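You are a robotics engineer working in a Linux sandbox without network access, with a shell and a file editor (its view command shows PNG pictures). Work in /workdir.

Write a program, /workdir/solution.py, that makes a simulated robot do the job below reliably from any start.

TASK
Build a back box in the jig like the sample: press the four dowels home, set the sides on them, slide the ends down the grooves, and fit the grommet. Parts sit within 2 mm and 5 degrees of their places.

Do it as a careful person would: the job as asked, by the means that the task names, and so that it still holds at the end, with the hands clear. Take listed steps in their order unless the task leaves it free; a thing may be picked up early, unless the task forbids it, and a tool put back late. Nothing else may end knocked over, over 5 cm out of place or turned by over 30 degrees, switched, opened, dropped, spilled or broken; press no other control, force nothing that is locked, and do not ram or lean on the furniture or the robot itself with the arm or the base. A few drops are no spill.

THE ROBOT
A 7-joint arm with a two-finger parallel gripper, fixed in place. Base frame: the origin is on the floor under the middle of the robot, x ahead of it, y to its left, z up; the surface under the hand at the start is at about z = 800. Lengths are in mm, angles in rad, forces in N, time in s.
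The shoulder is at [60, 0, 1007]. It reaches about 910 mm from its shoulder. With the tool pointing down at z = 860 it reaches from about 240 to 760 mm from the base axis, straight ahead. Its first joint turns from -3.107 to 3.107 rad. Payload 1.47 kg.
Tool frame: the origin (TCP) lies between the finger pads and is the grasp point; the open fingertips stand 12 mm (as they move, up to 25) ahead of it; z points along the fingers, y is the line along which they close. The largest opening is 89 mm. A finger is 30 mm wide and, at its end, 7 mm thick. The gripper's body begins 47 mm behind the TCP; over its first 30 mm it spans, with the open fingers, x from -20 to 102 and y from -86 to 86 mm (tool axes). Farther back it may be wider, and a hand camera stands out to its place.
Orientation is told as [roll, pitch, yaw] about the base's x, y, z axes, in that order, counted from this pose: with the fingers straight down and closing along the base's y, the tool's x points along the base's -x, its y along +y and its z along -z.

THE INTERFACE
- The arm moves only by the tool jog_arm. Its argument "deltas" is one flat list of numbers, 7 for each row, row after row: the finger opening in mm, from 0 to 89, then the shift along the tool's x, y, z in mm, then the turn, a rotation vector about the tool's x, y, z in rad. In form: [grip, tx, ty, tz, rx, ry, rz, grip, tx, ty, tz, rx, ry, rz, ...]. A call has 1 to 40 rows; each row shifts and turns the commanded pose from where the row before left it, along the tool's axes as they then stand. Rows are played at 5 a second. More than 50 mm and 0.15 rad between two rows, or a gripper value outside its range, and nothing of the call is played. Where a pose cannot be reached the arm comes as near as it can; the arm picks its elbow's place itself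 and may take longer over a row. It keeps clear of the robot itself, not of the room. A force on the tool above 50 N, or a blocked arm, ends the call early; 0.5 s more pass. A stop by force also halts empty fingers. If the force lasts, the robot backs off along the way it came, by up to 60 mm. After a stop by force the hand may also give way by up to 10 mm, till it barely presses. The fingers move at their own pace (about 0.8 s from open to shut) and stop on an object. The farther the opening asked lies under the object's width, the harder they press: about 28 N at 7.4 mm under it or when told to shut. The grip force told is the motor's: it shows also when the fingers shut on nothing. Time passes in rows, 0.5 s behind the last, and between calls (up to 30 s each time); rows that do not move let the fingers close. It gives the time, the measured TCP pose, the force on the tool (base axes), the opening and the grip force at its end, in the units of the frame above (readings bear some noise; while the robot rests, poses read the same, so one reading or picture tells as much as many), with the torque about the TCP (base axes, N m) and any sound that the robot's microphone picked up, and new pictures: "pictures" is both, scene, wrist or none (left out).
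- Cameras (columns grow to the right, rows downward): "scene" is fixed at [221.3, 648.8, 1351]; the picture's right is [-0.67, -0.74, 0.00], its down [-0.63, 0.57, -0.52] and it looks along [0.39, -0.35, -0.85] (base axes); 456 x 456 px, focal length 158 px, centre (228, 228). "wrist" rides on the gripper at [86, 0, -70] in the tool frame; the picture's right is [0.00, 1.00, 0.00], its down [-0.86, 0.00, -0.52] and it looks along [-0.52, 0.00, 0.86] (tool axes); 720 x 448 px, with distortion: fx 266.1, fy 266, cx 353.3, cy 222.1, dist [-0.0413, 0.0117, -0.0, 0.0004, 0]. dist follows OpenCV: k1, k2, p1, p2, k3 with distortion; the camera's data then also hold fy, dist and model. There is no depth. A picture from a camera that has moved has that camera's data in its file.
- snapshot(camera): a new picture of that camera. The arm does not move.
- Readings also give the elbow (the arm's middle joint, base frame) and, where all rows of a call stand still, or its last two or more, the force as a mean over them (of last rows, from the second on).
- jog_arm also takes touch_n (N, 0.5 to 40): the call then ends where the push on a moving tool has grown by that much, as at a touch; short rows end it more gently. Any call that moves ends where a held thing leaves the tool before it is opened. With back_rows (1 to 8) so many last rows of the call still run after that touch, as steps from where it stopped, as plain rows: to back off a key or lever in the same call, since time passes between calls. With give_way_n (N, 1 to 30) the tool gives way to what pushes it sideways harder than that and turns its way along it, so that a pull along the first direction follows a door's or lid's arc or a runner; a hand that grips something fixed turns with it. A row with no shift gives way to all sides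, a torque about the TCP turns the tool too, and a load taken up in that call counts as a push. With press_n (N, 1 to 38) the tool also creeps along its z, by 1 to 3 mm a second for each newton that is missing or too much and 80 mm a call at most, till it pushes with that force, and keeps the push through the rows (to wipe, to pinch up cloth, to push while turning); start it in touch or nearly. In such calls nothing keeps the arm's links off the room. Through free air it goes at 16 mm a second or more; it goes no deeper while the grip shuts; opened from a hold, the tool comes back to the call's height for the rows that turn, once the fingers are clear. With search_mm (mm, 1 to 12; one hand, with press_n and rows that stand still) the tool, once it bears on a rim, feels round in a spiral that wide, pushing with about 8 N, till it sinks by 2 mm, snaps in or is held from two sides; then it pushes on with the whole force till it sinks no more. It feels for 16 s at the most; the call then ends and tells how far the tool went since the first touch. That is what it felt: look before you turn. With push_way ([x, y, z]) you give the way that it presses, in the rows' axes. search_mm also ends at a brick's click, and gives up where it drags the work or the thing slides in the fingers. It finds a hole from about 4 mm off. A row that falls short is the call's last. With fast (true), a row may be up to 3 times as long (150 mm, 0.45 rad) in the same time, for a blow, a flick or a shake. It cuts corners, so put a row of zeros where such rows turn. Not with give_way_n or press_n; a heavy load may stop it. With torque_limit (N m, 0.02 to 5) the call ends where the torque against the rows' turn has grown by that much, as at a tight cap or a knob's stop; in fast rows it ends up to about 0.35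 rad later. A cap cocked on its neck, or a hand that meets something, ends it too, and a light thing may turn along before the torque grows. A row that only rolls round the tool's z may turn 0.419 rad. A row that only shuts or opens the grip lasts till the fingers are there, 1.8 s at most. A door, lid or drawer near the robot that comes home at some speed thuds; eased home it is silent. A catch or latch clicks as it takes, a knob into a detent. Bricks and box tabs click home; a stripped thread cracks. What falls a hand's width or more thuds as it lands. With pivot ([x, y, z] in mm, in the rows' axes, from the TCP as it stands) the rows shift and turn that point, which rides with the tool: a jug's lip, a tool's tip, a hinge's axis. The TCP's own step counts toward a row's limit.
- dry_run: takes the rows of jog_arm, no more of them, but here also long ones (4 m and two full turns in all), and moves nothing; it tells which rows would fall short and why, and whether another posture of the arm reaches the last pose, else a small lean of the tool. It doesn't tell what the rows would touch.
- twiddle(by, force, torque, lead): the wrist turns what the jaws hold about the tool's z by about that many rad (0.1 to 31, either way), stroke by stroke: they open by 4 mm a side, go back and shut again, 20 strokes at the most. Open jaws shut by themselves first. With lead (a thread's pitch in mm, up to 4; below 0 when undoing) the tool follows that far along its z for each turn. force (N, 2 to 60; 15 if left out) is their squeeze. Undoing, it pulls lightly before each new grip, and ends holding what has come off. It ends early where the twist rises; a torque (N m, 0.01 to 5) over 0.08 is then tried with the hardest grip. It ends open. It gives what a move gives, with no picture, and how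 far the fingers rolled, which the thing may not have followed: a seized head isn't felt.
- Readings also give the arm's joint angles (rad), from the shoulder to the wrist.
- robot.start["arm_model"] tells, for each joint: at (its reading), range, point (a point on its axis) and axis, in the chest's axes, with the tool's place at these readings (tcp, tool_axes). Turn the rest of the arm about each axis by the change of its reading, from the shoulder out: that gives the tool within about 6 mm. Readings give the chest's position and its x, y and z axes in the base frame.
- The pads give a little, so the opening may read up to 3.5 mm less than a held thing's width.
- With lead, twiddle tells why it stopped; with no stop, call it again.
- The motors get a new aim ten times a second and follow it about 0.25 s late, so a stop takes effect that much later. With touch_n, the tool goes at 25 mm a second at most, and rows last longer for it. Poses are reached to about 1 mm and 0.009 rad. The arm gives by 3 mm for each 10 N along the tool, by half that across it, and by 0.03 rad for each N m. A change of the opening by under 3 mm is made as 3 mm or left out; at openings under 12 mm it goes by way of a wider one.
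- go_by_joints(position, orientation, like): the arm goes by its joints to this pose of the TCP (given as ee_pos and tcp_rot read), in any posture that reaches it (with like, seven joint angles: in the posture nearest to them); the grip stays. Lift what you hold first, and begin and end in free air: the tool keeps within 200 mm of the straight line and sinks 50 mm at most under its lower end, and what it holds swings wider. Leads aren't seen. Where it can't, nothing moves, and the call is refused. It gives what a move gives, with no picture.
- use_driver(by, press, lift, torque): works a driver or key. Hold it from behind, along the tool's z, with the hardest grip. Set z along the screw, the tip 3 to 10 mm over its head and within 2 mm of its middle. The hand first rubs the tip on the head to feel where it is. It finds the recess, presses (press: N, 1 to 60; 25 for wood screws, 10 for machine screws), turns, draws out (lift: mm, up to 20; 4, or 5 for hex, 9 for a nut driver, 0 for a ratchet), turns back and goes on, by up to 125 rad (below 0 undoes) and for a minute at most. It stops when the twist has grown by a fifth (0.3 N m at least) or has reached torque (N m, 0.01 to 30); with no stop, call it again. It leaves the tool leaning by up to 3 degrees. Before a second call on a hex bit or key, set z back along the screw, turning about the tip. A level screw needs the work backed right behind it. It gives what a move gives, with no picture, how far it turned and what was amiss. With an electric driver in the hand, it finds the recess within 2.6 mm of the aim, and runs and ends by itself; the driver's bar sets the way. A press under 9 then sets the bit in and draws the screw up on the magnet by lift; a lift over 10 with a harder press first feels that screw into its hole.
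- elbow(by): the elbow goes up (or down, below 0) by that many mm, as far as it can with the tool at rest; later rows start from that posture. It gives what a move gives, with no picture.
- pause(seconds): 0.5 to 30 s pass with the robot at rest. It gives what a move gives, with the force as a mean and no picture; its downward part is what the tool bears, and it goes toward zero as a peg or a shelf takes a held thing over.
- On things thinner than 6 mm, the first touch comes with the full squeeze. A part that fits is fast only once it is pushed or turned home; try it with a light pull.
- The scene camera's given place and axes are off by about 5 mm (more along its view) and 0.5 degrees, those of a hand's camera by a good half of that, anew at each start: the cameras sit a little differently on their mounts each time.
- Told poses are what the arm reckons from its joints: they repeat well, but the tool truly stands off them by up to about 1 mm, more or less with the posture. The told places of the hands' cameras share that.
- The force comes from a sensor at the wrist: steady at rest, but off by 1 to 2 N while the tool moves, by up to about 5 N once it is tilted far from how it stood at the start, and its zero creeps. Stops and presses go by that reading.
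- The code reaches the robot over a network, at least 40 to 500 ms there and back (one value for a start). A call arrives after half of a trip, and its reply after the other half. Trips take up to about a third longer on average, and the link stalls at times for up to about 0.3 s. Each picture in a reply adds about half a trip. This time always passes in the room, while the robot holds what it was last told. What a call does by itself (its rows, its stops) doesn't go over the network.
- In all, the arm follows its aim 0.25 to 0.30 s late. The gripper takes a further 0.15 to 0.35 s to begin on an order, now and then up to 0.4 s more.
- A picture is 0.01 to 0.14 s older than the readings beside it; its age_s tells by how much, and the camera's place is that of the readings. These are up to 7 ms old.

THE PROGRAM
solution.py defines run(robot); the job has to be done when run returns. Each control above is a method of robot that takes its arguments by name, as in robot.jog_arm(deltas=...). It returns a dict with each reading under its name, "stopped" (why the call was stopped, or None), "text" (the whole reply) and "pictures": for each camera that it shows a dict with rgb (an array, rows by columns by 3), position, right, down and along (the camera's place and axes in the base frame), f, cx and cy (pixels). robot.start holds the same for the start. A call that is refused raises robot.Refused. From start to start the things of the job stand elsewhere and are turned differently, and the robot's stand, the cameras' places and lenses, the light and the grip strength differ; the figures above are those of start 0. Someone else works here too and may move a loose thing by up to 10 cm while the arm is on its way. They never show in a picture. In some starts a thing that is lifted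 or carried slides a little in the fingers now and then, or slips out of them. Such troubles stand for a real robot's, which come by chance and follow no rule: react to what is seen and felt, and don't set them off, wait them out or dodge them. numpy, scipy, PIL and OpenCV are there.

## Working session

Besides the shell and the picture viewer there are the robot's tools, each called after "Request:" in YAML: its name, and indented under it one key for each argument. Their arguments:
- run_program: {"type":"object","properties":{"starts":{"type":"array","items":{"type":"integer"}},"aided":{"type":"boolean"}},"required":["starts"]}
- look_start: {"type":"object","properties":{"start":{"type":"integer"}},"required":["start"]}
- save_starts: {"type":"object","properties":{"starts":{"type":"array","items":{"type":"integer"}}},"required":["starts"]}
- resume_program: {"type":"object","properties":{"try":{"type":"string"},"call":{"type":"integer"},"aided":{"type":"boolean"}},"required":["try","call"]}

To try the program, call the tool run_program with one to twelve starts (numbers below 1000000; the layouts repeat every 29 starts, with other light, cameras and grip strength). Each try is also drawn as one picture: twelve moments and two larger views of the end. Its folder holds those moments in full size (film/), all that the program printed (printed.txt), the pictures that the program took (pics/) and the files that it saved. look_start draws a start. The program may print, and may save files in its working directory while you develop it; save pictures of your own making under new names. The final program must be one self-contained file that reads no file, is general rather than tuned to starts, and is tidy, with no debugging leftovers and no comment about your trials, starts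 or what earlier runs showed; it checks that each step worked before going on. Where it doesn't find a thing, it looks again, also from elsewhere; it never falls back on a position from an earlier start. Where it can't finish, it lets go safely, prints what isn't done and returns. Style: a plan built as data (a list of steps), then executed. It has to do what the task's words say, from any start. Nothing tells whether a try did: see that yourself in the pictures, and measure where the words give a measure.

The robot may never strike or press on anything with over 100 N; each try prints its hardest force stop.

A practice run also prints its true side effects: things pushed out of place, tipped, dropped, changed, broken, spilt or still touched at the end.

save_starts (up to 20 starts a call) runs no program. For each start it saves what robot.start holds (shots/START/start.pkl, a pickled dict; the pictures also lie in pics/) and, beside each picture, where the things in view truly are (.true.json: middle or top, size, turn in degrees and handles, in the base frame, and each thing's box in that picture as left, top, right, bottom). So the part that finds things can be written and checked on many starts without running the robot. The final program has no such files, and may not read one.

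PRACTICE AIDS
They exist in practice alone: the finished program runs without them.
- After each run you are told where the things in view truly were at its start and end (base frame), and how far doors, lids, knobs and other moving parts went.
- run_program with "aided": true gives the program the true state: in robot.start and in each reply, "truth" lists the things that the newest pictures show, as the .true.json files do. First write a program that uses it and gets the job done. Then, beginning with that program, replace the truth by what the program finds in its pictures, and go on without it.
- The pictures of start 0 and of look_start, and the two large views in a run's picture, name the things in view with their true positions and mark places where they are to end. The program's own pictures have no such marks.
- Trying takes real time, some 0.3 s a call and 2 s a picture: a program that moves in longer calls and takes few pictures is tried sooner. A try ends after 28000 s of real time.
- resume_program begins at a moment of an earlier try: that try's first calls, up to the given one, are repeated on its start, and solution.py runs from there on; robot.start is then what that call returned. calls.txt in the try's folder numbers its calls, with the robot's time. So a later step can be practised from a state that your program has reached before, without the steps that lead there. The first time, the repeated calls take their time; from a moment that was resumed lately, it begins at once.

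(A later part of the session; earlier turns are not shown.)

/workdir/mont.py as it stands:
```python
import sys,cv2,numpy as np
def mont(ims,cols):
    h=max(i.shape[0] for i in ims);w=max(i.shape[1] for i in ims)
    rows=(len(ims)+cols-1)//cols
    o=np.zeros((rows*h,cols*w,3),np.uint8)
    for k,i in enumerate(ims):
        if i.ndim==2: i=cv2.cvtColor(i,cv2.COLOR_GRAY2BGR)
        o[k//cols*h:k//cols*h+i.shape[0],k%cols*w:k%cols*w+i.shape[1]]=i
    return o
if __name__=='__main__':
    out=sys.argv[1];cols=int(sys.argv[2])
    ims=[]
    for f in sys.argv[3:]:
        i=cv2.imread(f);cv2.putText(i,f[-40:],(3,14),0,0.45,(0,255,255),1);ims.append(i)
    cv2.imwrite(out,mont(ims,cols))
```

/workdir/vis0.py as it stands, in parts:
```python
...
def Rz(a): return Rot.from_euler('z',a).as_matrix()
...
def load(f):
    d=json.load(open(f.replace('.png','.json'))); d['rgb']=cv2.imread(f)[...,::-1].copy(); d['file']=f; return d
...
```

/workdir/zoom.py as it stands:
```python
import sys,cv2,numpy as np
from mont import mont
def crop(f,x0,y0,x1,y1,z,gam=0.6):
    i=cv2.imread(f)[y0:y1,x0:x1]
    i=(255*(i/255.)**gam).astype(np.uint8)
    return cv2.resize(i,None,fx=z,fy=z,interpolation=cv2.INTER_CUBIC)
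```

Request:
run_program:
  starts: [1]

```text
start 1: the program ran to its end; ended at 236 s after 141 calls; force stops 0; side effects: none; picture: runs/007_start1/film.png
truly, at the start (base frame, mm): grooved side middle [244.0, 558.0, 821.0], turned 37.0 degrees; grooved side middle [119.0, 595.0, 821.0], turned 32.0 degrees; plain end middle [513.0, 358.0, 825.0], turned -38.0 degrees; notched end middle [550.0, 328.0, 825.0], turned -38.0 degrees; cable grommet middle [420.0, 339.0, 813.0], turned -171.0 degrees; wooden dowel middle [267.0, 412.0, 817.0], turned -38.0 degrees; wooden dowel middle [291.0, 393.0, 817.0], turned -38.0 degrees; wooden dowel middle [314.0, 375.0, 817.0], turned -38.0 degrees; wooden dowel middle [338.0, 356.0, 817.0], turned -38.0 degrees; plywood back middle [380.0, 482.0, 811.0], turned -38.0 degrees; sample box middle [662.0, 476.0, 826.0], turned -38.0 degrees; four-switch carton middle [405.0, 670.0, 815.0], turned 106.0 degrees; three-socket carton middle [495.0, 689.0, 829.0], turned -76.0 degrees
truly, at the end (base frame, mm): grooved side middle [244.0, 558.0, 821.0], turned 37.0 degrees; grooved side middle [119.0, 595.0, 821.0], turned 32.0 degrees; plain end middle [513.0, 358.0, 825.0], turned -38.0 degrees; notched end middle [550.0, 328.0, 825.0], turned -38.0 degrees; cable grommet middle [420.0, 339.0, 813.0], turned -171.0 degrees; wooden dowel middle [310.0, 494.0, 819.0], turned -39.0 degrees; wooden dowel middle [408.0, 416.0, 819.0], turned -45.0 degrees; plywood back middle [380.0, 482.0, 811.0], turned -39.0 degrees; four-switch carton middle [405.0, 670.0, 815.0], turned 106.0 degrees; sample box middle [662.0, 476.0, 826.0], turned -38.0 degrees; three-socket carton middle [495.0, 689.0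, 829.0], turned -76.0 degrees; two-socket carton middle [389.0, 727.0, 815.0], turned 105.0 degrees; two-socket carton middle [373.0, 784.0, 815.0], turned -74.0 degrees; three-socket carton middle [475.0, 784.0, 835.0], turned -74.0 degrees; two-socket carton middle [256.0, 784.0, 815.0], turned -74.0 degrees; four-switch carton middle [358.0, 841.0, 815.0], turned 105.0 degrees
truly, parts that move: shipping carton lid turns from 0 (shut) to 170 (open) degrees: -0 at the start, -0 to -0 on the way, -0 at the end
29. ] at [ 61.1 -41.1  36.8] dR [0.4 0.  0. ] F [ 0.  -1.8 11.7] T [-0.04 -0.01 -0.01] w 6.0 27   
126 push cmd [ 61.2 -44.6  27. ] at [ 61.1 -41.1  36.7] dR [ 0.5 -0.  -0.1] F [ 0.5 -3.4 15.1] T [-0.09 -0.03 -0.01] w 6.0 27   
128 grip cmd [ 61.2 -44.6  27. ] at [ 61.  -41.3  36.1] dR [ 0.5 -0.  -0.1] F [-0.5 -0.   0.5] T [-0.01  0.    0.  ] w 16.0 0   
129  cmd [ 61.  -41.3  66.1] at [ 60.2 -43.3  56.1] dR [-0.  -0.3 -0.1] F [-0.4 -0.   0.2] T [-0.03  0.   -0.01] w 16.0 0   PIC
130 grip cmd [ 60.2 -43.3  56.1] at [ 60.3 -43.4  55.9] dR [-0.  -0.3 -0.1] F [-0.4  0.   0. ] T [-0.01  0.   -0.01] w 0.0 23   
131  cmd [ 62. -44.  55.] at [ 62.1 -44.4  54.8] dR [-0.  -0.3 -0.1] F [-0.4 -0.2  0.3] T [ 0.01 -0.   -0.01] w 0.0 22   
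132 touch cmd [ 62. -44.  30.] at [ 62.5 -43.9  31.1] dR [ 0.1 -0.3 -0.1] F [0.  0.3 1.8] T [-0.01  0.02  0.  ] w 0.0 22   
133 press cmd [ 62.  -44.4  27. ] at [ 62.4 -44.   30.9] dR [ 0.3 -0.3 -0.1] F [-0.2 -0.7  6.5] T [ 0.02  0.03 -0.01] w 0.0 22   
134 press cmd [ 62.  -44.8  24. ] at [ 62.4 -44.1  30.7] dR [ 0.4 -0.3 -0.1] F [ 0.5 -2.5 11.5] T [-0.01  0.03 -0.01] w 0.0 22   
135 press cmd [ 62.  -45.2  21. ] at [ 62.4 -44.1  30.6] dR [ 0.5 -0.4 -0.1] F [ 0.5 -5.5 16.8] T [-0.06  0.01 -0.01] w 0.0 22   
136 press cmd [ 62.  -45.6  18. ] at [ 62.4 -44.1  30.6] dR [ 0.5 -0.4 -0.1] F [ 0.5 -7.5 20.4] T [-0.08  0.02 -0.01] w 0.0 22   
137 press cmd [ 62. -46.  15.] at [ 62.5 -43.9  30.4] dR [ 0.7 -0.4 -0.1] F [-0.1 -8.6 25.1] T [-0.11  0.06 -0.02] w 0.0 22   
138 press cmd [ 62.  -46.4  12. ] at [ 62.5 -43.9  30.3] dR [ 0.8 -0.4  0. ] F [ -0.1 -11.6  30.5] T [-0.15  0.03 -0.01] w 0.0 22   
139 press cmd [ 62.  -46.8   9. ] at [ 62.5 -43.9  30.2] dR [ 0.8 -0.4  0. ] F [ -0.1 -14.8  35.9] T [-0.23  0.05 -0.01] w 0.0 22   
140 press cmd [ 62.  -47.2   6. ] at [ 62.4 -44.   30.2] dR [ 0.9 -0.5 -0.1] F [  0.9 -16.9  40.9] T [-0.25  0.03  0.  ] w 0.0 22   
time_s: 234.0
ee_pos: [401.9, 408.3, 845.2]
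tcp_rot: [0.009, 0.016, -2.241]
contact_force: [-9.9, -13.9, 41.7]
mean force: [-9.9, -13.91, 41.71]
torque: [-0.18, 0.18, 0.0]
width: 0.0
gripper_force: 22.5
joint angles: [0.656, 0.356, 0.237, 1.965, -0.124, 0.817, 0.059]
elbow: [171.0, 100.9, 1263.8]
joints allow a turn about the tool's z of: [3.665, -3.665]
chest position: [-0.7, -0.8, 1006.9]
chest axes: [[1.0, 0.0, 0.0008], [0.0, 1.0, 0.0009], [-0.0008, -0.0009, 1.0]]
141  cmd [ 62. -44.  70.] at [ 62.7 -42.7  70.1] dR [-0.  -0.1 -0.1] F [ 0.2  0.  -0.3] T [0.01 0.03 0.  ] w 0.0 23   PIC
```

```bash
cd /workdir; cat runs/007*/printed.txt | grep -v -e '^joint' -e '^chest' -e '^elbow' -e '^time_s' -e '^ee_pos' -e '^tcp_rot' -e '^torque' -e '^width' -e '^gripper_f' -e '^contact' | sed 's/  */ /g'
```

```text
1 cmd [ 0. -125. 120.] at [ -0.3 -125.4 120. ] dR [-0.1 0.2 0.2] F [ 0.3 -0.3 0.4] T [0.03 0.05 0. ] w 16.0 0 
2 over cmd [ -45. -125. 60.] at [ -45.2 -125.5 60.3] dR [-0.1 0.2 0.2] F [-0. 0.1 -0.2] T [0. 0.06 0. ] w 16.0 0 PIC
3 down cmd [ -45. -125. 28.] at [ -45.3 -124.8 28.5] dR [-0.1 0.2 0.2] F [ 0.5 -0.2 0.4] T [0. 0.06 0. ] w 16.0 0 
4 grip cmd [ -45. -125. 28.] at [ -45.2 -125. 28.4] dR [-0.1 0.2 0.2] F [ 0.4 -0.1 0.4] T [0.01 0.06 0. ] w 6.0 27 PIC
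5 cmd [ -45. -125. 31.] at [ -45. -124.7 31.7] dR [-0.1 0.2 0.2] F [ 0. -0.1 0.3] T [0.01 0.01 0. ] w 6.0 28 
6 cmd [ -45. -125. 61.] at [ -45. -125. 61.5] dR [-0.1 0.2 0.2] F [ 0.2 -0.3 0.2] T [ 0.03 0.01 -0.01] w 6.0 27 PIC
7 cmd [-62. 44. 70.] at [-61.4 44.1 70.1] dR [-0.1 0.1 0.2] F [ 0.1 -0.2 0.4] T [ 0.02 -0.01 0. ] w 6.0 27 
8 hover cmd [-62. 44. 43.] at [-61.8 43.2 42.9] dR [ 0.1 -0.1 0.2] F [ 0.3 -0. 0.4] T [0. 0.04 0. ] w 6.0 27 PIC
9 servo cmd [-62.6 44.8 43. ] at [-62.9 44.9 43.3] dR [0.2 0. 0.2] F [-0.1 -0.1 0.1] T [0.01 0.02 0. ] w 6.0 27 
10 servo cmd [-62. 44. 43.] at [-62.3 43.9 43.4] dR [0.2 0. 0.2] F [ 0. -0.1 0.2] T [0.01 0.03 0. ] w 6.0 27 
 offset now [-0.26 -0.28 43.4 ]
11 push cmd [-62. 44. 41.] at [-62.2 44.1 41.4] dR [0.1 0. 0.2] F [-0.1 -0. 0.1] T [-0. 0.04 0. ] w 6.0 27 
12 push cmd [-62. 44. 39.] at [-62.2 44.2 39.6] dR [0.2 0. 0.2] F [-0. -0.2 0.8] T [0.01 0.03 0. ] w 6.0 26 
13 push cmd [-62. 44. 37.] at [-62.3 44.6 39.2] dR [0.2 0. 0.2] F [ 0.1 -0.6 2.9] T [0.03 0.04 0. ] w 6.0 27 
14 push cmd [-62. 44. 35.] at [-62.3 44.6 39. ] dR [0.4 0. 0.1] F [-0.2 -1.3 5.9] T [-0.01 0.03 0. ] w 6.0 27 
15 push cmd [-62. 44. 33.] at [-62.3 44.9 39. ] dR [0.4 0. 0.1] F [ 0.2 -3. 8.7] T [-0.05 0.02 0. ] w 6.0 27 
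16 push cmd [-62. 44. 31.] at [-62.3 45.1 39. ] dR [0.4 0. 0.1] F [ 0.4 -4.2 11.4] T [-0.1 0.01 0. ] w 6.0 28 
17 push cmd [-62. 44. 29.] at [-62.5 46.4 38.3] dR [0.7 0. 0. ] F [ 0.4 -2.7 11.9] T [-0.02 0.01 0. ] w 6.0 27 
18 push cmd [-62. 44. 27.] at [-62.6 46.7 38.1] dR [0.7 0. 0. ] F [ 1.1 -3.3 14.2] T [-0.05 -0.02 0. ] w 6.0 27 
19 push cmd [-62. 44. 25.] at [-62.5 47. 37.8] dR [ 1. -0. -0.] F [ 0.7 -2.2 16.1] T [-0.02 0.01 0. ] w 6.0 27 
20 push cmd [-62. 44. 23.] at [-62.7 47.5 34. ] dR [ 1. 0.1 -0. ] F [ 0. 0.4 12.8] T [0.04 0.02 0. ] w 6.0 27 
21 push cmd [-62. 44. 21.] at [-62.7 47.5 33.9] dR [1.1 0.1 0. ] F [ 0. -0.9 16. ] T [0.01 0.02 0. ] w 6.0 27 
22 push cmd [-62. 44. 19.] at [-62.5 48.2 32.9] dR [1.2 0.1 0. ] F [ 0. -0.6 16.8] T [-0.01 0.01 0. ] w 6.0 27 
23 push cmd [-62. 44. 17.] at [-62.7 48.5 31.8] dR [1.2 0.1 0. ] F [ 0.2 -0.4 16.5] T [-0.03 0.03 0. ] w 6.0 27 
24 push cmd [-62. 44. 15.] at [-62.7 48.5 31.1] dR [1.3 0.1 0. ] F [ 0.7 0. 18.6] T [-0.01 0.02 0.01] w 6.0 27 
26 grip cmd [-62. 44. 15.] at [-62.8 48.3 31.6] dR [1.3 0.1 0. ] F [ 0. -0.3 0.9] T [0.03 0.03 0. ] w 16.0 0 
27 cmd [-62.8 48.3 61.6] at [-61.5 44. 45.4] dR [ 0.1 -0. -0.1] F [-0.1 -0.3 0. ] T [ 0.03 0.03 -0.01] w 16.0 0 PIC
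28 grip cmd [-61.5 44. 45.4] at [-61.6 43.9 45.3] dR [ 0.1 -0. -0.1] F [-0. -0.2 0. ] T [0.02 0.04 0. ] w 0.0 23 
29 cmd [-62. 44. 55.] at [-63. 43.9 54.8] dR [0.1 0. 0. ] F [ 0. -0.3 0.2] T [0.02 0.04 0. ] w 0.0 23 
30 touch cmd [-62. 44. 30.] at [-62.3 44.1 29. ] dR [ 0.1 -0. -0.1] F [-0.2 -0. 0. ] T [0.04 0.01 0. ] w 0.0 22 
31 press cmd [-62. 43.6 27. ] at [-62.3 43.9 26.7] dR [ 0.1 -0. -0.1] F [-0. -0.2 0.1] T [0.05 0.03 0. ] w 0.0 23 
32 press cmd [-62. 43.2 24. ] at [-62.4 44.2 25.2] dR [0.2 0.1 0. ] F [-0.4 0.4 2.9] T [0.03 0.04 0.01] w 0.0 22 
33 press cmd [-62. 42.8 21. ] at [-62.4 44.2 25.2] dR [0.2 0.1 0. ] F [ 0. -1.7 7.1] T [-0.09 0.02 -0.01] w 0.0 22 
34 press cmd [-62. 42.4 18. ] at [-62.4 44.2 25.2] dR [ 0.2 -0. -0.1] F [ 1.4 -3.4 11.4] T [-0.17 0.01 0.04] w 0.0 22 
35 press cmd [-62. 42. 15.] at [-62.4 44.2 25.2] dR [ 0.2 -0. -0.1] F [ 2. -5.9 15.8] T [-0.26 -0. 0.03] w 0.0 22 
36 press cmd [-62. 41.6 12. ] at [-62.4 44.1 25.2] dR [ 0.4 0.1 -0.1] F [ 1.8 -6.4 19.4] T [-0.33 -0. 0.02] w 0.0 22 
37 press cmd [-62. 41.2 9. ] at [-62.4 44.2 25.2] dR [ 0.4 0.1 -0.1] F [ 2.3 -8.8 23.9] T [-0.4 -0.02 0.02] w 0.0 23 
38 press cmd [-62. 40.8 6. ] at [-62.4 44.2 25.2] dR [ 0.4 -0. -0.1] F [ 2.9 -11.3 28.3] T [-0.5 -0.04 0.02] w 0.0 22 
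39 press cmd [-62. 40.4 3. ] at [-62.4 44.1 25.2] dR [ 0.5 0.1 -0.1] F [ 2.8 -12. 32. ] T [-0.57 -0.05 0.01] w 0.0 22 
40 press cmd [-62. 40. 0.] at [-62.4 44.1 25.2] dR [ 0.5 0.1 -0.1] F [ 3.2 -14.3 36.4] T [-0.67 -0.06 0.02] w 0.0 22 
mean force: [-6.3, -13.49, 36.72]
41 cmd [-62. 44. 70.] at [-62.1 45.1 70.1] dR [0.1 0. 0. ] F [-0.1 0.2 -0.1] T [-0.01 0.03 0. ] w 0.0 23 PIC
42 over cmd [ -15. -125. 60.] at [ -15.4 -124.7 59.6] dR [0.1 0. 0. ] F [-0. -0.4 -0. ] T [0.01 0.05 0. ] w 16.0 0 PIC
43 down cmd [ -15. -125. 28.] at [ -15.5 -124.2 27.8] dR [0.1 0. 0. ] F [0. 0.4 0.1] T [0.03 0.04 0. ] w 16.0 0 
44 servo cmd [ -14.4 -125.8 28. ] at [ -15. -125.1 27.9] dR [ 0.1 -0. -0.1] F [-0.2 0.5 0.2] T [0.02 0.01 0. ] w 16.0 0 
45 grip cmd [ -14.4 -125.8 28. ] at [ -15.2 -125.1 27.9] dR [0.1 0.1 0. ] F [-0.4 0.4 0.2] T [0.02 0.04 0. ] w 6.0 27 PIC
46 cmd [ -14.4 -125.8 31. ] at [ -15.1 -124.7 30.8] dR [ 0.1 -0. -0.1] F [-0.3 0.3 -0.2] T [0.03 0.03 0. ] w 6.0 27 
47 cmd [ -14.4 -125.8 61. ] at [ -14.6 -124.5 61.3] dR [0.1 0. 0. ] F [0.1 0.6 0. ] T [0. 0.04 0. ] w 6.0 27 PIC
48 cmd [62. 44. 70.] at [61.6 45.2 68.9] dR [ 0.1 -0. -0.1] F [-0.4 0.5 0.1] T [ 0.02 -0.04 0. ] w 6.0 27 
49 hover cmd [62. 44. 43.] at [61.6 45.2 43. ] dR [ 0.1 -0. -0.1] F [-0.1 0.5 -0.3] T [0.02 0.01 0. ] w 6.0 27 PIC
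50 servo cmd [63.2 42.4 43. ] at [62.9 43.6 42.1] dR [ 0.1 -0. -0.1] F [ 0. -0.3 0.2] T [0.05 0.02 0. ] w 6.0 27 
 offset now [ 0.93 -0.35 42.1 ]
51 push cmd [63.2 42.4 41. ] at [62.7 43.9 40.5] dR [ 0.1 -0. -0.1] F [ 0. -0.2 0.4] T [ 0.05 0.02 -0.01] w 6.0 27 
52 push cmd [63.2 42.4 39. ] at [62.8 44.1 38.9] dR [ 0.1 -0. -0.1] F [ 0.1 -0.3 1.5] T [0.05 0.04 0. ] w 6.0 27 
53 push cmd [63.2 42.4 37. ] at [62.7 44. 38.9] dR [ 0.1 -0. -0.1] F [ 0.1 -1.4 4. ] T [0.01 0.06 0. ] w 6.0 27 
54 push cmd [63.2 42.4 35. ] at [62.7 44. 38.9] dR [ 0.1 -0. -0.1] F [ 0. -3. 7.] T [-0.06 0.03 -0.01] w 6.0 27 
55 push cmd [63.2 42.4 33. ] at [62.7 44. 38.8] dR [0.3 0. 0. ] F [-0.4 -3. 9.2] T [-0.05 0.04 -0.01] w 6.0 27 
56 push cmd [63.2 42.4 31. ] at [62.5 44.6 38.7] dR [0.4 0. 0. ] F [-0.5 -3.9 11.8] T [-0.06 0.04 -0.01] w 6.0 27 
57 push cmd [63.2 42.4 29. ] at [61.9 46.3 37. ] dR [0.6 0.1 0. ] F [-1. -1.4 11.2] T [-0.03 0.07 0. ] w 6.0 27 
58 push cmd [63.2 42.4 27. ] at [61.9 46.3 37. ] dR [0.7 0.1 0. ] F [-1.2 -2.4 13.7] T [-0.07 0.05 0. ] w 6.0 27 
59 push cmd [63.2 42.4 25. ] at [61.7 47.2 34.5] dR [0.8 0.1 0. ] F [-1. -0.1 12.6] T [ 0.01 0.1 -0.01] w 6.0 27 
60 push cmd [63.2 42.4 23. ] at [61.7 47.2 34.4] dR [0.9 0.1 0. ] F [-0.6 -0.5 15.3] T [-0. 0.09 -0.01] w 6.0 27 
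62 grip cmd [63.2 42.4 23. ] at [61.8 47.3 36.1] dR [0.9 0.1 0. ] F [ 0.2 -0.1 0.9] T [ 0.03 0.05 -0.01] w 16.0 0 
63 cmd [61.8 47.3 66.1] at [62.7 43.8 52.9] dR [-0.1 0.1 0. ] F [ 0.2 -0.4 0.3] T [ 0.05 0.04 -0.01] w 16.0 0 PIC
64 grip cmd [62.7 43.8 52.9] at [62.7 43.8 53. ] dR [-0.1 0.1 0. ] F [ 0.2 -0.3 0.2] T [ 0.06 0.06 -0.01] w 0.0 23 
65 cmd [62. 44. 55.] at [63. 43.9 55.1] dR [-0.1 0.1 0. ] F [ 0.1 -0.4 0.1] T [ 0.05 0.04 -0.01] w 0.0 23 
66 touch cmd [62. 44. 30.] at [62.3 44.4 29.5] dR [-0.2 0.1 0. ] F [-0.1 0.2 0.2] T [ 0.04 0.03 -0.01] w 0.0 23 
67 press cmd [62. 43.6 27. ] at [62.5 43.4 25.8] dR [-0.2 0.1 0. ] F [-0. 0.2 0.4] T [ 0.03 0.04 -0.01] w 0.0 23 
68 press cmd [62. 43.2 24. ] at [62.4 44.1 25.3] dR [-0. 0.1 0. ] F [-0.2 0.3 3.2] T [-0.01 0.01 -0.01] w 0.0 22 
69 press cmd [62. 42.8 21. ] at [62.5 44. 25.3] dR [ 0.1 -0. -0. ] F [ 0.2 -0.2 7.4] T [-0.06 0. 0. ] w 0.0 22 
70 press cmd [62. 42.4 18. ] at [62.4 44.1 25.3] dR [ 0.1 -0. -0. ] F [ 0.2 -2.9 12. ] T [-0.14 -0.01 -0.01] w 0.0 22 
71 press cmd [62. 42. 15.] at [62.4 44.1 25.3] dR [ 0.1 -0. -0. ] F [ 0.2 -5.7 16.5] T [-0.23 -0. 0. ] w 0.0 22 
72 press cmd [62. 41.6 12. ] at [62.5 44. 25.3] dR [ 0.2 -0. -0. ] F [-0.2 -5.8 20.2] T [-0.3 0.01 -0.01] w 0.0 22 
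73 press cmd [62. 41.2 9. ] at [62.5 44. 25.3] dR [ 0.2 -0. -0. ] F [-0.2 -8.6 24.8] T [-0.4 0.01 0. ] w 0.0 22 
74 press cmd [62. 40.8 6. ] at [62.4 43.9 25.3] dR [ 0.2 -0. -0. ] F [ -0.2 -11.3 29.4] T [-0.47 0.01 -0.03] w 0.0 22 
75 press cmd [62. 40.4 3. ] at [62.4 43.9 25.3] dR [ 0.2 -0.1 -0. ] F [ 0.6 -12.9 33.6] T [-0.56 -0.01 0.01] w 0.0 22 
76 press cmd [62. 40. 0.] at [62.4 43.9 25.3] dR [ 0.3 -0.1 0. ] F [ 0.3 -12.9 37.2] T [-0.63 -0. -0.01] w 0.0 22 
mean force: [-7.78, -10.75, 37.25]
77 cmd [62. 44. 70.] at [62. 44.6 69.8] dR [-0.1 0.1 0. ] F [-0. 0.2 0.3] T [ 0.02 0.04 -0.02] w 0.0 22 PIC
78 over cmd [ 15. -125. 60.] at [ 15.7 -124. 59.8] dR [-0.1 0.1 0. ] F [-0.4 -0.4 0. ] T [ 0.05 0.04 -0.01] w 16.0 0 PIC
79 down cmd [ 15. -125. 28.] at [ 15. -124.6 27.5] dR [-0.2 0.1 0. ] F [0.2 0.5 0.6] T [ 0.05 0.02 -0.01] w 16.0 0 
80 grip cmd [ 15. -125. 28.] at [ 14.8 -124.6 27.6] dR [-0.2 0.1 0. ] F [-0.1 0.5 0.5] T [ 0.04 0.06 -0.01] w 6.0 27 PIC
81 cmd [ 15. -125. 31.] at [ 14.9 -124.3 30.2] dR [-0.2 0.1 0. ] F [-0.4 0.1 0.1] T [ 0.03 0.06 -0.01] w 6.0 27 
82 cmd [ 15. -125. 61.] at [ 15.2 -124. 61.1] dR [-0.1 0.1 0. ] F [0.3 0.5 0.2] T [ 0.05 0.04 -0.01] w 6.0 27 PIC
83 cmd [-62. -44. 70.] at [-62.3 -42.9 69.4] dR [-0. 0.1 0. ] F [-0.3 0.4 0.5] T [ 0.07 -0.04 0. ] w 6.0 27 
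84 hover cmd [-62. -44. 43.] at [-62.1 -42.9 42.7] dR [-0. 0.1 0. ] F [0.4 0.4 0.3] T [ 0.05 0.04 -0.01] w 6.0 27 PIC
 offset now [-0.09 0.71 42.7 ]
85 push cmd [-62. -44. 41.] at [-62.1 -42.7 40.6] dR [0.1 0.1 0. ] F [-0.2 0.1 0.1] T [ 0.05 0.02 -0.01] w 6.0 27 
86 push cmd [-62. -44. 39.] at [-61.6 -43.1 39.1] dR [0.1 0.1 0. ] F [-0.4 0.3 0.8] T [ 0.04 0.03 -0.01] w 6.0 27 
87 push cmd [-62. -44. 37.] at [-61.6 -43. 38.8] dR [0.1 0.1 0. ] F [-0. -0.8 3.6] T [ 0. 0.01 -0.01] w 6.0 27 
88 push cmd [-62. -44. 35.] at [-61.7 -42.8 38.8] dR [0.1 0.1 0. ] F [ 0.3 -3. 7.5] T [-0.07 0.01 -0.02] w 6.0 27 
89 push cmd [-62. -44. 33.] at [-62. -42.4 38.6] dR [0.2 0. 0. ] F [ 0.6 -3.6 10.2] T [-0.11 0.01 -0.02] w 6.0 27 
90 push cmd [-62. -44. 31.] at [-62.3 -41.4 37.5] dR [0.4 0.1 0. ] F [ 0. -2. 10.9] T [-0.05 0.01 -0.01] w 6.0 27 
91 push cmd [-62. -44. 29.] at [-62.4 -41.3 37.5] dR [0.5 0.1 0. ] F [ 0.9 -2.7 13.8] T [-0.06 0.01 -0.01] w 6.0 27 
92 push cmd [-62. -44. 27.] at [-62.5 -40.8 34.2] dR [ 0.6 0.1 -0. ] F [ 0.2 -0.3 11.9] T [ 0.02 0.03 -0.01] w 6.0 27 
93 push cmd [-62. -44. 25.] at [-62.5 -40.5 34. ] dR [ 0.7 0.1 -0. ] F [ 0.4 -0.6 14.1] T [-0.03 0.02 -0.01] w 6.0 27 
95 grip cmd [-62. -44. 25.] at [-62.4 -40.4 36. ] dR [ 0.7 0.1 -0. ] F [-0.2 -0.1 0.5] T [ 0.07 0.03 -0.01] w 16.0 0 
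96 cmd [-62.4 -40.4 66. ] at [-61.4 -43. 54.5] dR [ 0.2 -0.1 0. ] F [-0.2 -0.1 -0. ] T [ 0.06 0.02 -0.01] w 16.0 0 PIC
97 grip cmd [-61.4 -43. 54.5] at [-62.3 -43.6 54.4] dR [ 0.2 -0.1 0. ] F [-0.2 -0. 0. ] T [ 0.05 0.02 -0.01] w 0.0 23 
98 cmd [-62. -44. 55.] at [-62.2 -43.6 55.6] dR [ 0.2 -0.1 0. ] F [-0.2 0. -0.1] T [ 0.05 0.02 -0.01] w 0.0 23 
99 touch cmd [-62. -44. 30.] at [-62.6 -43.7 30.9] dR [ 0.3 -0.1 0. ] F [ 0.1 -0.7 3.2] T [-0.01 0.02 -0.01] w 0.0 22 
100 press cmd [-62. -44.4 27. ] at [-62.6 -43.7 30.8] dR [ 0.5 -0.1 0. ] F [ 0. -1.3 6.5] T [0.01 0.02 0. ] w 0.0 22 
101 press cmd [-62. -44.8 24. ] at [-62.6 -43.7 30.6] dR [ 0.5 -0.1 0.1] F [ 0.7 -4.3 11.9] T [-0.08 0. -0.01] w 0.0 22 
102 press cmd [-62. -45.2 21. ] at [-62.6 -43.3 30.5] dR [0.4 0.1 0. ] F [ 1.3 -5.6 16.5] T [-0.09 -0.01 -0.01] w 0.0 23 
103 press cmd [-62. -45.6 18. ] at [-65. -43.5 30.4] dR [0.6 0.2 0.2] F [ 0.6 -7. 21. ] T [-0.08 0.02 -0.02] w 0.0 22 
104 press cmd [-62. -46. 15.] at [-65. -43.4 30.4] dR [0.6 0.2 0.2] F [ 0.4 -9.7 26.1] T [-0.13 0. -0.03] w 0.0 22 
105 press cmd [-62. -46.4 12. ] at [-65. -43.2 30.4] dR [0.8 0.2 0.1] F [ 0.2 -9.8 28.9] T [-0.15 -0. -0.03] w 0.0 22 
106 press cmd [-62. -46.8 9. ] at [-65. -43.2 30.3] dR [0.8 0.2 0.1] F [ 0.9 -12.7 34.2] T [-0.2 -0.01 -0.03] w 0.0 22 
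107 press cmd [-62. -47.2 6. ] at [-65. -43.2 30.3] dR [0.9 0.1 0.1] F [ 1.6 -15.6 39.5] T [-0.26 -0.04 -0.03] w 0.0 22 
mean force: [-8.55, -13.55, 39.83]
108 cmd [-62. -44. 70.] at [-62.7 -43.6 69.7] dR [-0.1 0.1 0. ] F [0.1 0.3 0.1] T [-0. 0.02 -0.01] w 0.0 23 PIC
109 over cmd [ 45. -125. 60.] at [ 44.5 -125. 59.5] dR [-0.1 0.1 0. ] F [ 0.2 -0.1 0.1] T [ 0.03 0.02 -0.01] w 16.0 0 PIC
110 down cmd [ 45. -125. 28.] at [ 44.4 -124. 27. ] dR [-0.1 0.1 0. ] F [-0.1 0.4 0.1] T [-0. 0.05 -0.01] w 16.0 0 
111 servo cmd [ 45.6 -125.8 28. ] at [ 44.8 -125.2 27.3] dR [-0.1 0.1 0. ] F [0. 0.5 0.2] T [-0.02 0.06 -0.01] w 16.0 0 
112 grip cmd [ 45.6 -125.8 28. ] at [ 44.6 -125.1 27.4] dR [-0.1 0.1 0. ] F [-0.2 0.5 0.2] T [ 0. 0.08 -0.01] w 6.0 27 PIC
113 cmd [ 45.6 -125.8 31. ] at [ 44.8 -125. 30.8] dR [-0.1 0.1 0. ] F [-0.4 0.1 0.3] T [ 0.03 0.02 -0.01] w 6.0 27 
114 cmd [ 45.6 -125.8 61. ] at [ 44.9 -124.9 60.5] dR [-0.1 0.1 0. ] F [-0.2 0.1 -0.1] T [ 0.03 0.02 -0.02] w 6.0 27 PIC
115 cmd [ 62. -44. 70.] at [ 61.9 -42.8 69.8] dR [-0.1 0.1 0. ] F [-0.1 0.2 0.3] T [ 0.03 0.04 -0.01] w 6.0 27 
116 hover cmd [ 62. -44. 43.] at [ 61.5 -43.8 42. ] dR [-0.1 0.1 0. ] F [0.1 0.4 0.1] T [ 0.01 0.06 -0.01] w 6.0 27 PIC
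117 servo cmd [ 60.6 -43.8 43. ] at [ 60. -43.4 42.4] dR [-0.1 0.1 0. ] F [-0.1 -0.1 -0. ] T [ 0. 0.04 -0.01] w 6.0 28 
118 servo cmd [ 61.2 -44.6 43. ] at [ 60.6 -44.1 42.4] dR [-0.1 0.1 0. ] F [-0.3 -0.1 0.1] T [ 0. 0.03 -0.01] w 6.0 27 
 offset now [-1.42 0.17 42.4 ]
119 push cmd [ 61.2 -44.6 41. ] at [ 60.5 -43.8 40.3] dR [-0.1 0.1 0. ] F [-0.2 -0.2 0.1] T [ 0.02 0.02 -0.01] w 6.0 27 
120 push cmd [ 61.2 -44.6 39. ] at [ 60.8 -43.7 38.7] dR [-0.1 0.1 0. ] F [-0.3 -0.2 0.9] T [ 0.03 0.01 -0.01] w 6.0 27 
121 push cmd [ 61.2 -44.6 37. ] at [ 60.8 -43.5 38.6] dR [-0.1 0.1 0. ] F [-0.3 -1.5 3.9] T [-0. 0.04 -0.01] w 6.0 27 
122 push cmd [ 61.2 -44.6 35. ] at [ 60.8 -43.4 38.6] dR [-0.1 0.1 0. ] F [-0.2 -3.5 7.6] T [-0.08 0.04 0. ] w 6.0 27 
123 push cmd [ 61.2 -44.6 33. ] at [ 61. -43.1 38.5] dR [0.1 0.1 0. ] F [-0.7 -3.3 10.1] T [-0.07 0.05 0. ] w 6.0 27 
124 push cmd [ 61.2 -44.6 31. ] at [ 60.9 -42. 38.1] dR [0.2 0.1 0. ] F [-0.7 -3.5 12.5] T [-0.09 0.05 0. ] w 6.0 27 
125 push cmd [ 61.2 -44.6 29. ] at [ 61.1 -41.1 36.8] dR [0.4 0. 0. ] F [ 0. -1.8 11.7] T [-0.04 -0.01 -0.01] w 6.0 27 
126 push cmd [ 61.2 -44.6 27. ] at [ 61.1 -41.1 36.7] dR [ 0.5 -0. -0.1] F [ 0.5 -3.4 15.1] T [-0.09 -0.03 -0.01] w 6.0 27 
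128 grip cmd [ 61.2 -44.6 27. ] at [ 61. -41.3 36.1] dR [ 0.5 -0. -0.1] F [-0.5 -0. 0.5] T [-0.01 0. 0. ] w 16.0 0 
129 cmd [ 61. -41.3 66.1] at [ 60.2 -43.3 56.1] dR [-0. -0.3 -0.1] F [-0.4 -0. 0.2] T [-0.03 0. -0.01] w 16.0 0 PIC
130 grip cmd [ 60.2 -43.3 56.1] at [ 60.3 -43.4 55.9] dR [-0. -0.3 -0.1] F [-0.4 0. 0. ] T [-0.01 0. -0.01] w 0.0 23 
131 cmd [ 62. -44. 55.] at [ 62.1 -44.4 54.8] dR [-0. -0.3 -0.1] F [-0.4 -0.2 0.3] T [ 0.01 -0. -0.01] w 0.0 22 
132 touch cmd [ 62. -44. 30.] at [ 62.5 -43.9 31.1] dR [ 0.1 -0.3 -0.1] F [0. 0.3 1.8] T [-0.01 0.02 0. ] w 0.0 22 
133 press cmd [ 62. -44.4 27. ] at [ 62.4 -44. 30.9] dR [ 0.3 -0.3 -0.1] F [-0.2 -0.7 6.5] T [ 0.02 0.03 -0.01] w 0.0 22 
134 press cmd [ 62. -44.8 24. ] at [ 62.4 -44.1 30.7] dR [ 0.4 -0.3 -0.1] F [ 0.5 -2.5 11.5] T [-0.01 0.03 -0.01] w 0.0 22 
135 press cmd [ 62. -45.2 21. ] at [ 62.4 -44.1 30.6] dR [ 0.5 -0.4 -0.1] F [ 0.5 -5.5 16.8] T [-0.06 0.01 -0.01] w 0.0 22 
136 press cmd [ 62. -45.6 18. ] at [ 62.4 -44.1 30.6] dR [ 0.5 -0.4 -0.1] F [ 0.5 -7.5 20.4] T [-0.08 0.02 -0.01] w 0.0 22 
137 press cmd [ 62. -46. 15.] at [ 62.5 -43.9 30.4] dR [ 0.7 -0.4 -0.1] F [-0.1 -8.6 25.1] T [-0.11 0.06 -0.02] w 0.0 22 
138 press cmd [ 62. -46.4 12. ] at [ 62.5 -43.9 30.3] dR [ 0.8 -0.4 0. ] F [ -0.1 -11.6 30.5] T [-0.15 0.03 -0.01] w 0.0 22 
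139 press cmd [ 62. -46.8 9. ] at [ 62.5 -43.9 30.2] dR [ 0.8 -0.4 0. ] F [ -0.1 -14.8 35.9] T [-0.23 0.05 -0.01] w 0.0 22 
140 press cmd [ 62. -47.2 6. ] at [ 62.4 -44. 30.2] dR [ 0.9 -0.5 -0.1] F [ 0.9 -16.9 40.9] T [-0.25 0.03 0. ] w 0.0 22 
mean force: [-9.9, -13.91, 41.71]
141 cmd [ 62. -44. 70.] at [ 62.7 -42.7 70.1] dR [-0. -0.1 -0.1] F [ 0.2 0. -0.3] T [0.01 0.03 0. ] w 0.0 23 PIC
```

```bash
cd /workdir; ls runs/007_start1/pics/*wrist.png | tr '\n' ' '; python3 -c "
from zoom import *
import glob
fs=sorted(glob.glob('runs/007_start1/pics/*wrist.png'))[1:]
cv2.imwrite('v/a.png',mont([crop(f,295,190,415,330,2.3,.7) for f in fs],7))
"
```

```text
runs/007_start1/pics/000_wrist.png runs/007_start1/pics/002_wrist.png runs/007_start1/pics/005_wrist.png runs/007_start1/pics/007_wrist.png runs/007_start1/pics/010_wrist.png runs/007_start1/pics/031_wrist.png runs/007_start1/pics/034_wrist.png runs/007_start1/pics/052_wrist.png runs/007_start1/pics/053_wrist.png runs/007_start1/pics/057_wrist.png runs/007_start1/pics/060_wrist.png runs/007_start1/pics/062_wrist.png runs/007_start1/pics/077_wrist.png runs/007_start1/pics/080_wrist.png runs/007_start1/pics/098_wrist.png runs/007_start1/pics/099_wrist.png runs/007_start1/pics/102_wrist.png runs/007_start1/pics/104_wrist.png runs/007_start1/pics/106_wrist.png runs/007_start1/pics/118_wrist.png runs/007_start1/pics/121_wrist.png runs/007_start1/pics/135_wrist.png runs/007_start1/pics/136_wrist.png runs/007_start1/pics/140_wrist.png runs/007_start1/pics/142_wrist.png runs/007_start1/pics/144_wrist.png runs/007_start1/pics/157_wrist.png runs/007_start1/pics/159_wrist.png runs/007_start1/pics/173_wrist.png 
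```

View /workdir/v/a.png

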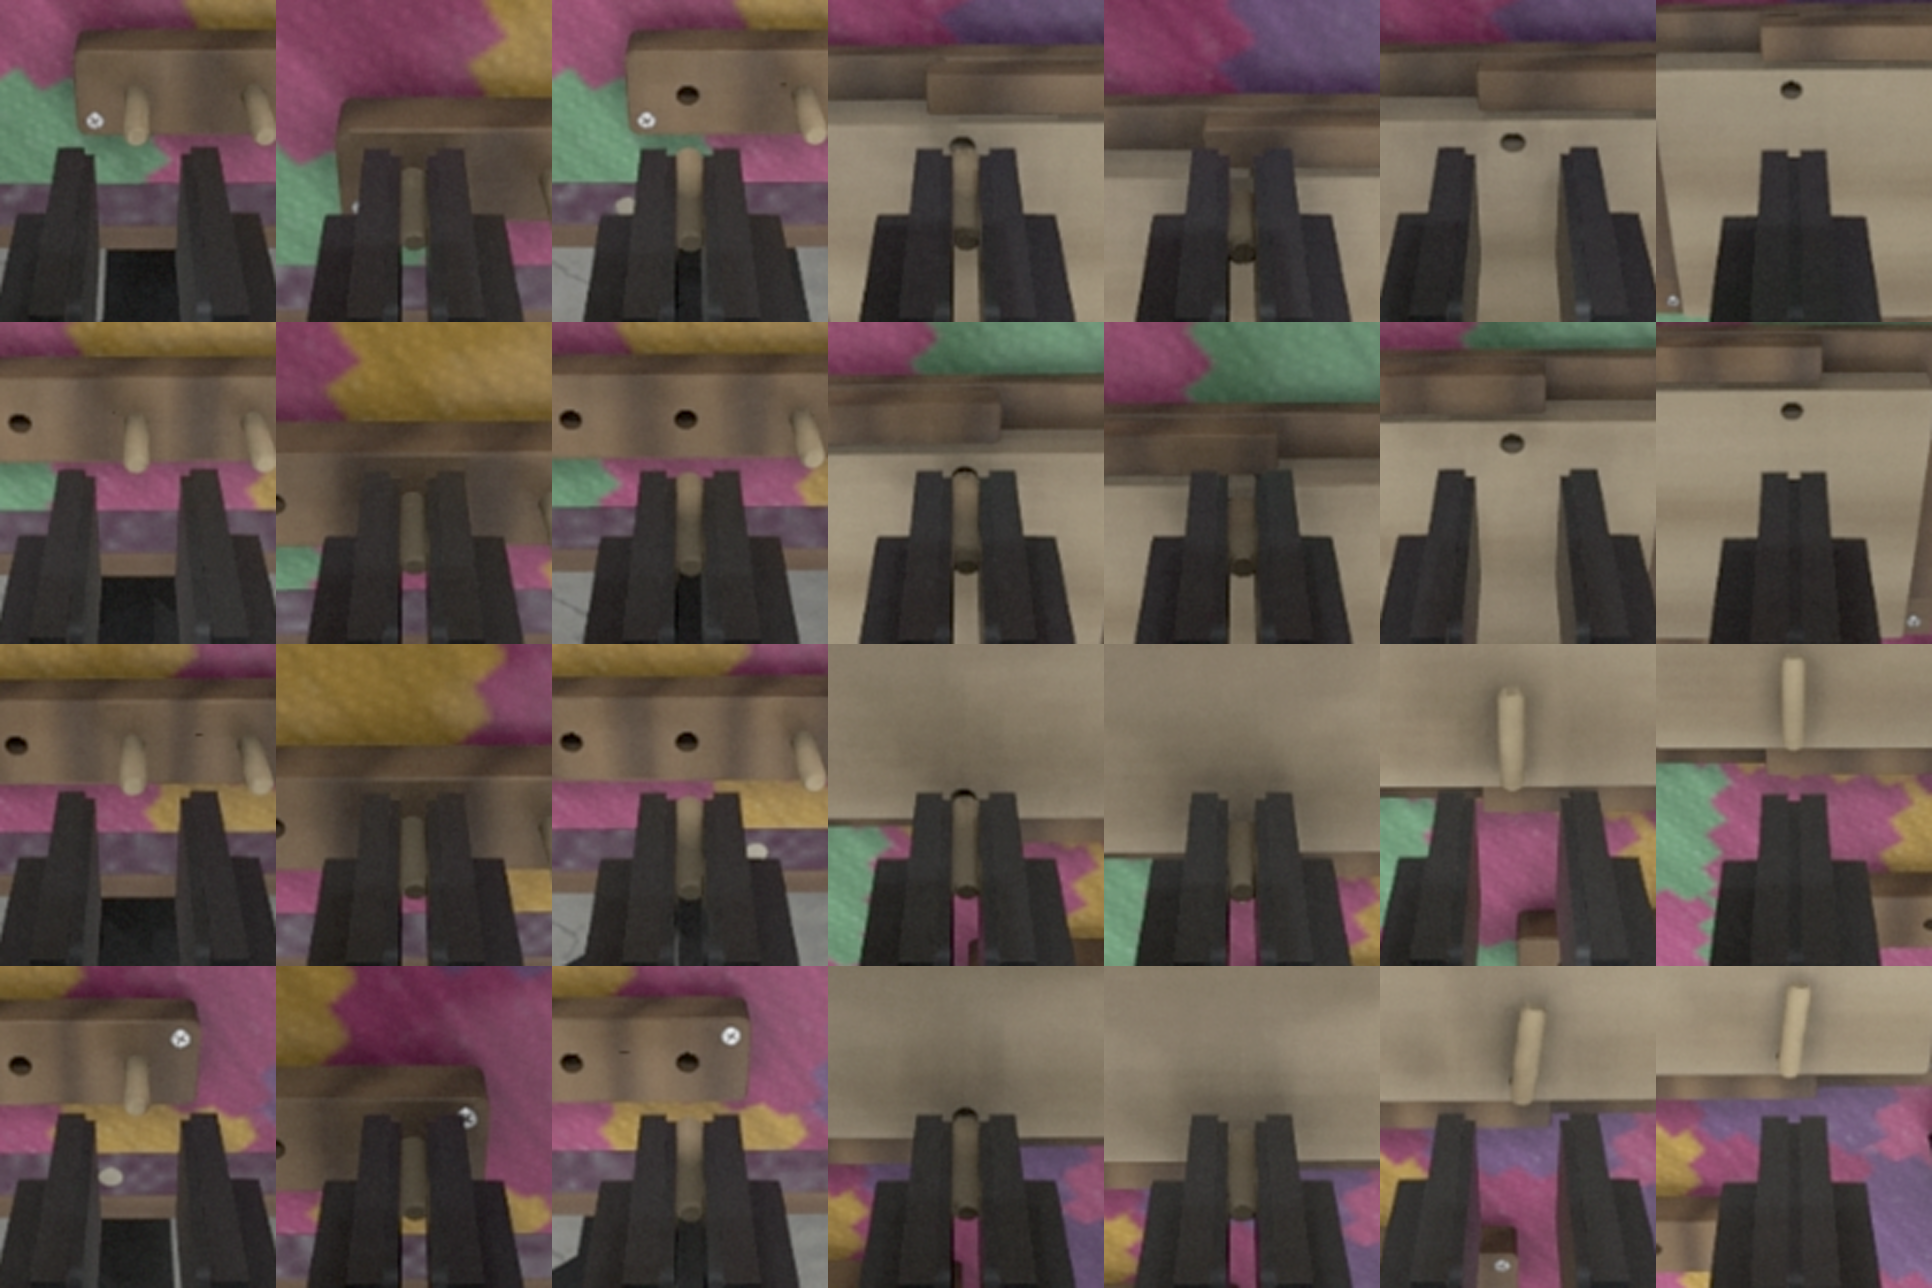

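```bash
cd /workdir; cat > kin.py <<'E'
import numpy as np
from scipy.spatial.transform import Rotation as Rot
class Kin:
    def __init__(s,start):
        m=start['arm_model']; s.q0=np.array(m['at']); s.pt=np.array(m['point'])+start['chest position']; s.ax=np.array(m['axis']); s.tcp=np.array(m['tcp'])+start['chest position']; s.R=np.array(m['tool_axes']).T
    def fk(s,q):
        R=np.eye(3);t=np.zeros(3);P=[];A=[]
        for a,p,d in zip(s.ax,s.pt,np.array(q)-s.q0):
            P.append(R@p+t);A.append(R@a); r=Rot.from_rotvec(a*d).as_matrix(); t=t+R@(p-r@p); R=R@r
        x=R@s.tcp+t;P=np.array(P);A=np.array(A)
        return x,R@s.R,np.vstack([np.cross(A,x-P).T,A.T])
E
cat > t.py <<'E'
import pickle,re,numpy as np
from kin import *
from vis0 import Rz
from scipy.optimize import least_squares
np.set_printoptions(suppress=True,linewidth=200,precision=3)
K=Kin(pickle.load(open('shots/1/start.pkl','rb')))
L=pickle.load(open('runs/007_start1/log.pkl','rb')); B=Rz(-.6689)
D=[]
for l in open('runs/007_start1/printed.txt'):
    m=re.match(r'(\d+) (push|press) ',l)
    if not m: continue
    v=[np.array(x.split(),float) for x in re.findall(r'\[([^\]]*)\]',l)]
    if v[3][2]<2.5: continue
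    o=L[int(m[1])-1]; x,R,J=K.fk(o['joint angles'])
    w=np.r_[B@v[3],B@(v[4]-[.02,.035,0])*1000]
    D.append((J,w,np.r_[B@(v[1]-v[0]),B@np.radians(v[2])],int(m[1]),o['joint angles'],x-o['ee_pos']))
print(D[0][4:],D[-1][4:])
def pred(x,J,w):
    t=J.T@w/1000; return J@((t-x[7]*np.tanh(t/.5)*np.array([1,1,1,1,.3,.3,.3]))/np.exp(x[:7]))
def res(x): return np.r_[np.concatenate([(pred(x,J,w)-d)*np.r_[1,1,1,300,300,300] for J,w,d,*_ in D]),(x[:7]-np.log([700,700,500,500,300,300,200]))*.5]
s=least_squares(res,np.r_[np.log([700,700,500,500,300,300,200]),0],loss='soft_l1');print(np.exp(s.x[:7]),s.x[7],np.std(s.fun))
for J,w,d,n,*_ in D[::4]:
    p=pred(s.x,J,w); print(n,w[:3]@B,'meas',d[:3]@B,np.degrees(d[3:]@B)[0].round(1),'pred',p[:3]@B,np.degrees(p[3:]@B)[0].round(1),(J.T@w/1000).round(1))
E
python3 t.py
```

```text
([0.939, 0.66, 0.185, 1.452, -0.133, 1.038, 0.25], array([-0.031,  0.211, -0.526])) ([0.656, 0.356, 0.237, 1.965, -0.124, 0.817, 0.059], array([ 0.536,  1.167, -0.436]))
[  678.402   498.973   449.587 72607.814    56.66    119.141   279.421] 0.4508737354524314 1.4573913186163001
13 [ 0.1 -0.6  2.9] meas [-0.3  0.6  2.2] 0.2 pred [-0.095  0.51   1.647] 0.2 [ 0.  -1.7  0.2 -1.   0.  -0.1 -0. ]
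17 [ 0.4 -2.7 11.9] meas [-0.5  2.4  9.3] 0.7 pred [-0.559  2.298  8.37 ] 0.8 [ 0.  -7.   0.6 -3.9  0.  -0.2 -0. ]
21 [-0.  -0.9 16. ] meas [-0.7  3.5 12.9] 1.1 pred [-1.292  4.758 12.603] 1.5 [ 0.1 -9.9  0.9 -6.2  0.  -1.1 -0. ]
32 [-0.4  0.4  2.9] meas [-0.4  1.   1.2] 0.2 pred [-0.396  0.982  1.99 ] 0.3 [ 0.2 -1.9  0.4 -1.3  0.  -0.4 -0. ]
36 [ 1.8 -6.4 19.4] meas [-0.4  2.5 13.2] 0.4 pred [-0.152  2.644 12.589] 1.0 [ -0.4 -10.7   0.6  -5.1   0.    0.5  -0. ]
40 [  3.2 -14.3  36.4] meas [-0.4  4.1 25.2] 0.5 pred [-0.943  3.552 23.241] 1.6 [ -0.4 -19.6   1.4  -8.7   0.1   1.5  -0. ]
56 [-0.5 -3.9 11.8] meas [-0.7  2.2  7.7] 0.4 pred [-0.458  1.703  7.573] 0.7 [ 0.2 -6.6  0.7 -3.3  0.1  0.1  0. ]
60 [-0.6 -0.5 15.3] meas [-1.5  4.8 11.4] 0.9 pred [-0.942  4.8   11.776] 1.5 [ 0.4 -9.3  1.1 -6.   0.2 -1.1  0. ]
71 [ 0.2 -5.7 16.5] meas [ 0.4  2.1 10.3] 0.1 pred [ 0.327  2.204 10.37 ] 0.8 [-0.2 -9.   0.5 -4.3 -0.   0.4 -0. ]
75 [  0.6 -12.9  33.6] meas [ 0.4  3.5 22.3] 0.2 pred [ 0.652  3.713 21.137] 1.5 [ -0.5 -18.    0.8  -8.2  -0.    1.2  -0. ]
89 [ 0.6 -3.6 10.2] meas [0.  1.6 5.6] 0.2 pred [-0.205  0.869  4.406] 0.4 [ 0.1 -4.7  0.5 -2.3  0.1  0.2  0. ]
93 [ 0.4 -0.6 14.1] meas [-0.5  3.5  9. ] 0.7 pred [-0.555  3.665  7.832] 1.1 [-0.2 -7.3  0.6 -5.1 -0.  -0.9  0. ]
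103 [ 0.6 -7.  21. ] meas [-3.   2.1 12.4] 0.6 pred [-1.566  2.477  9.947] 1.0 [ 0.4 -9.8  1.5 -5.1  0.2  0.1  0. ]
107 [  1.6 -15.6  39.5] meas [-3.   4.  24.3] 0.9 pred [-3.223  3.358 18.358] 1.6 [  0.9 -18.    2.8  -8.4   0.5   0.9   0. ]
124 [-0.7 -3.5 12.5] meas [-0.3  2.6  7.1] 0.2 pred [-0.354  1.642  5.691] 0.6 [ 0.3 -5.9  0.8 -3.2  0.1  0.   0. ]
134 [ 0.5 -2.5 11.5] meas [0.4 0.7 6.7] 0.4 pred [0.505 2.006 5.485] 0.7 [-0.3 -5.6  0.1 -3.3 -0.1 -0.2  0. ]
138 [ -0.1 -11.6  30.5] meas [ 0.5  2.5 18.3] 0.8 pred [ 0.394  3.279 13.778] 1.3 [ -0.1 -13.9   0.9  -6.7   0.1   0.6   0. ]
```

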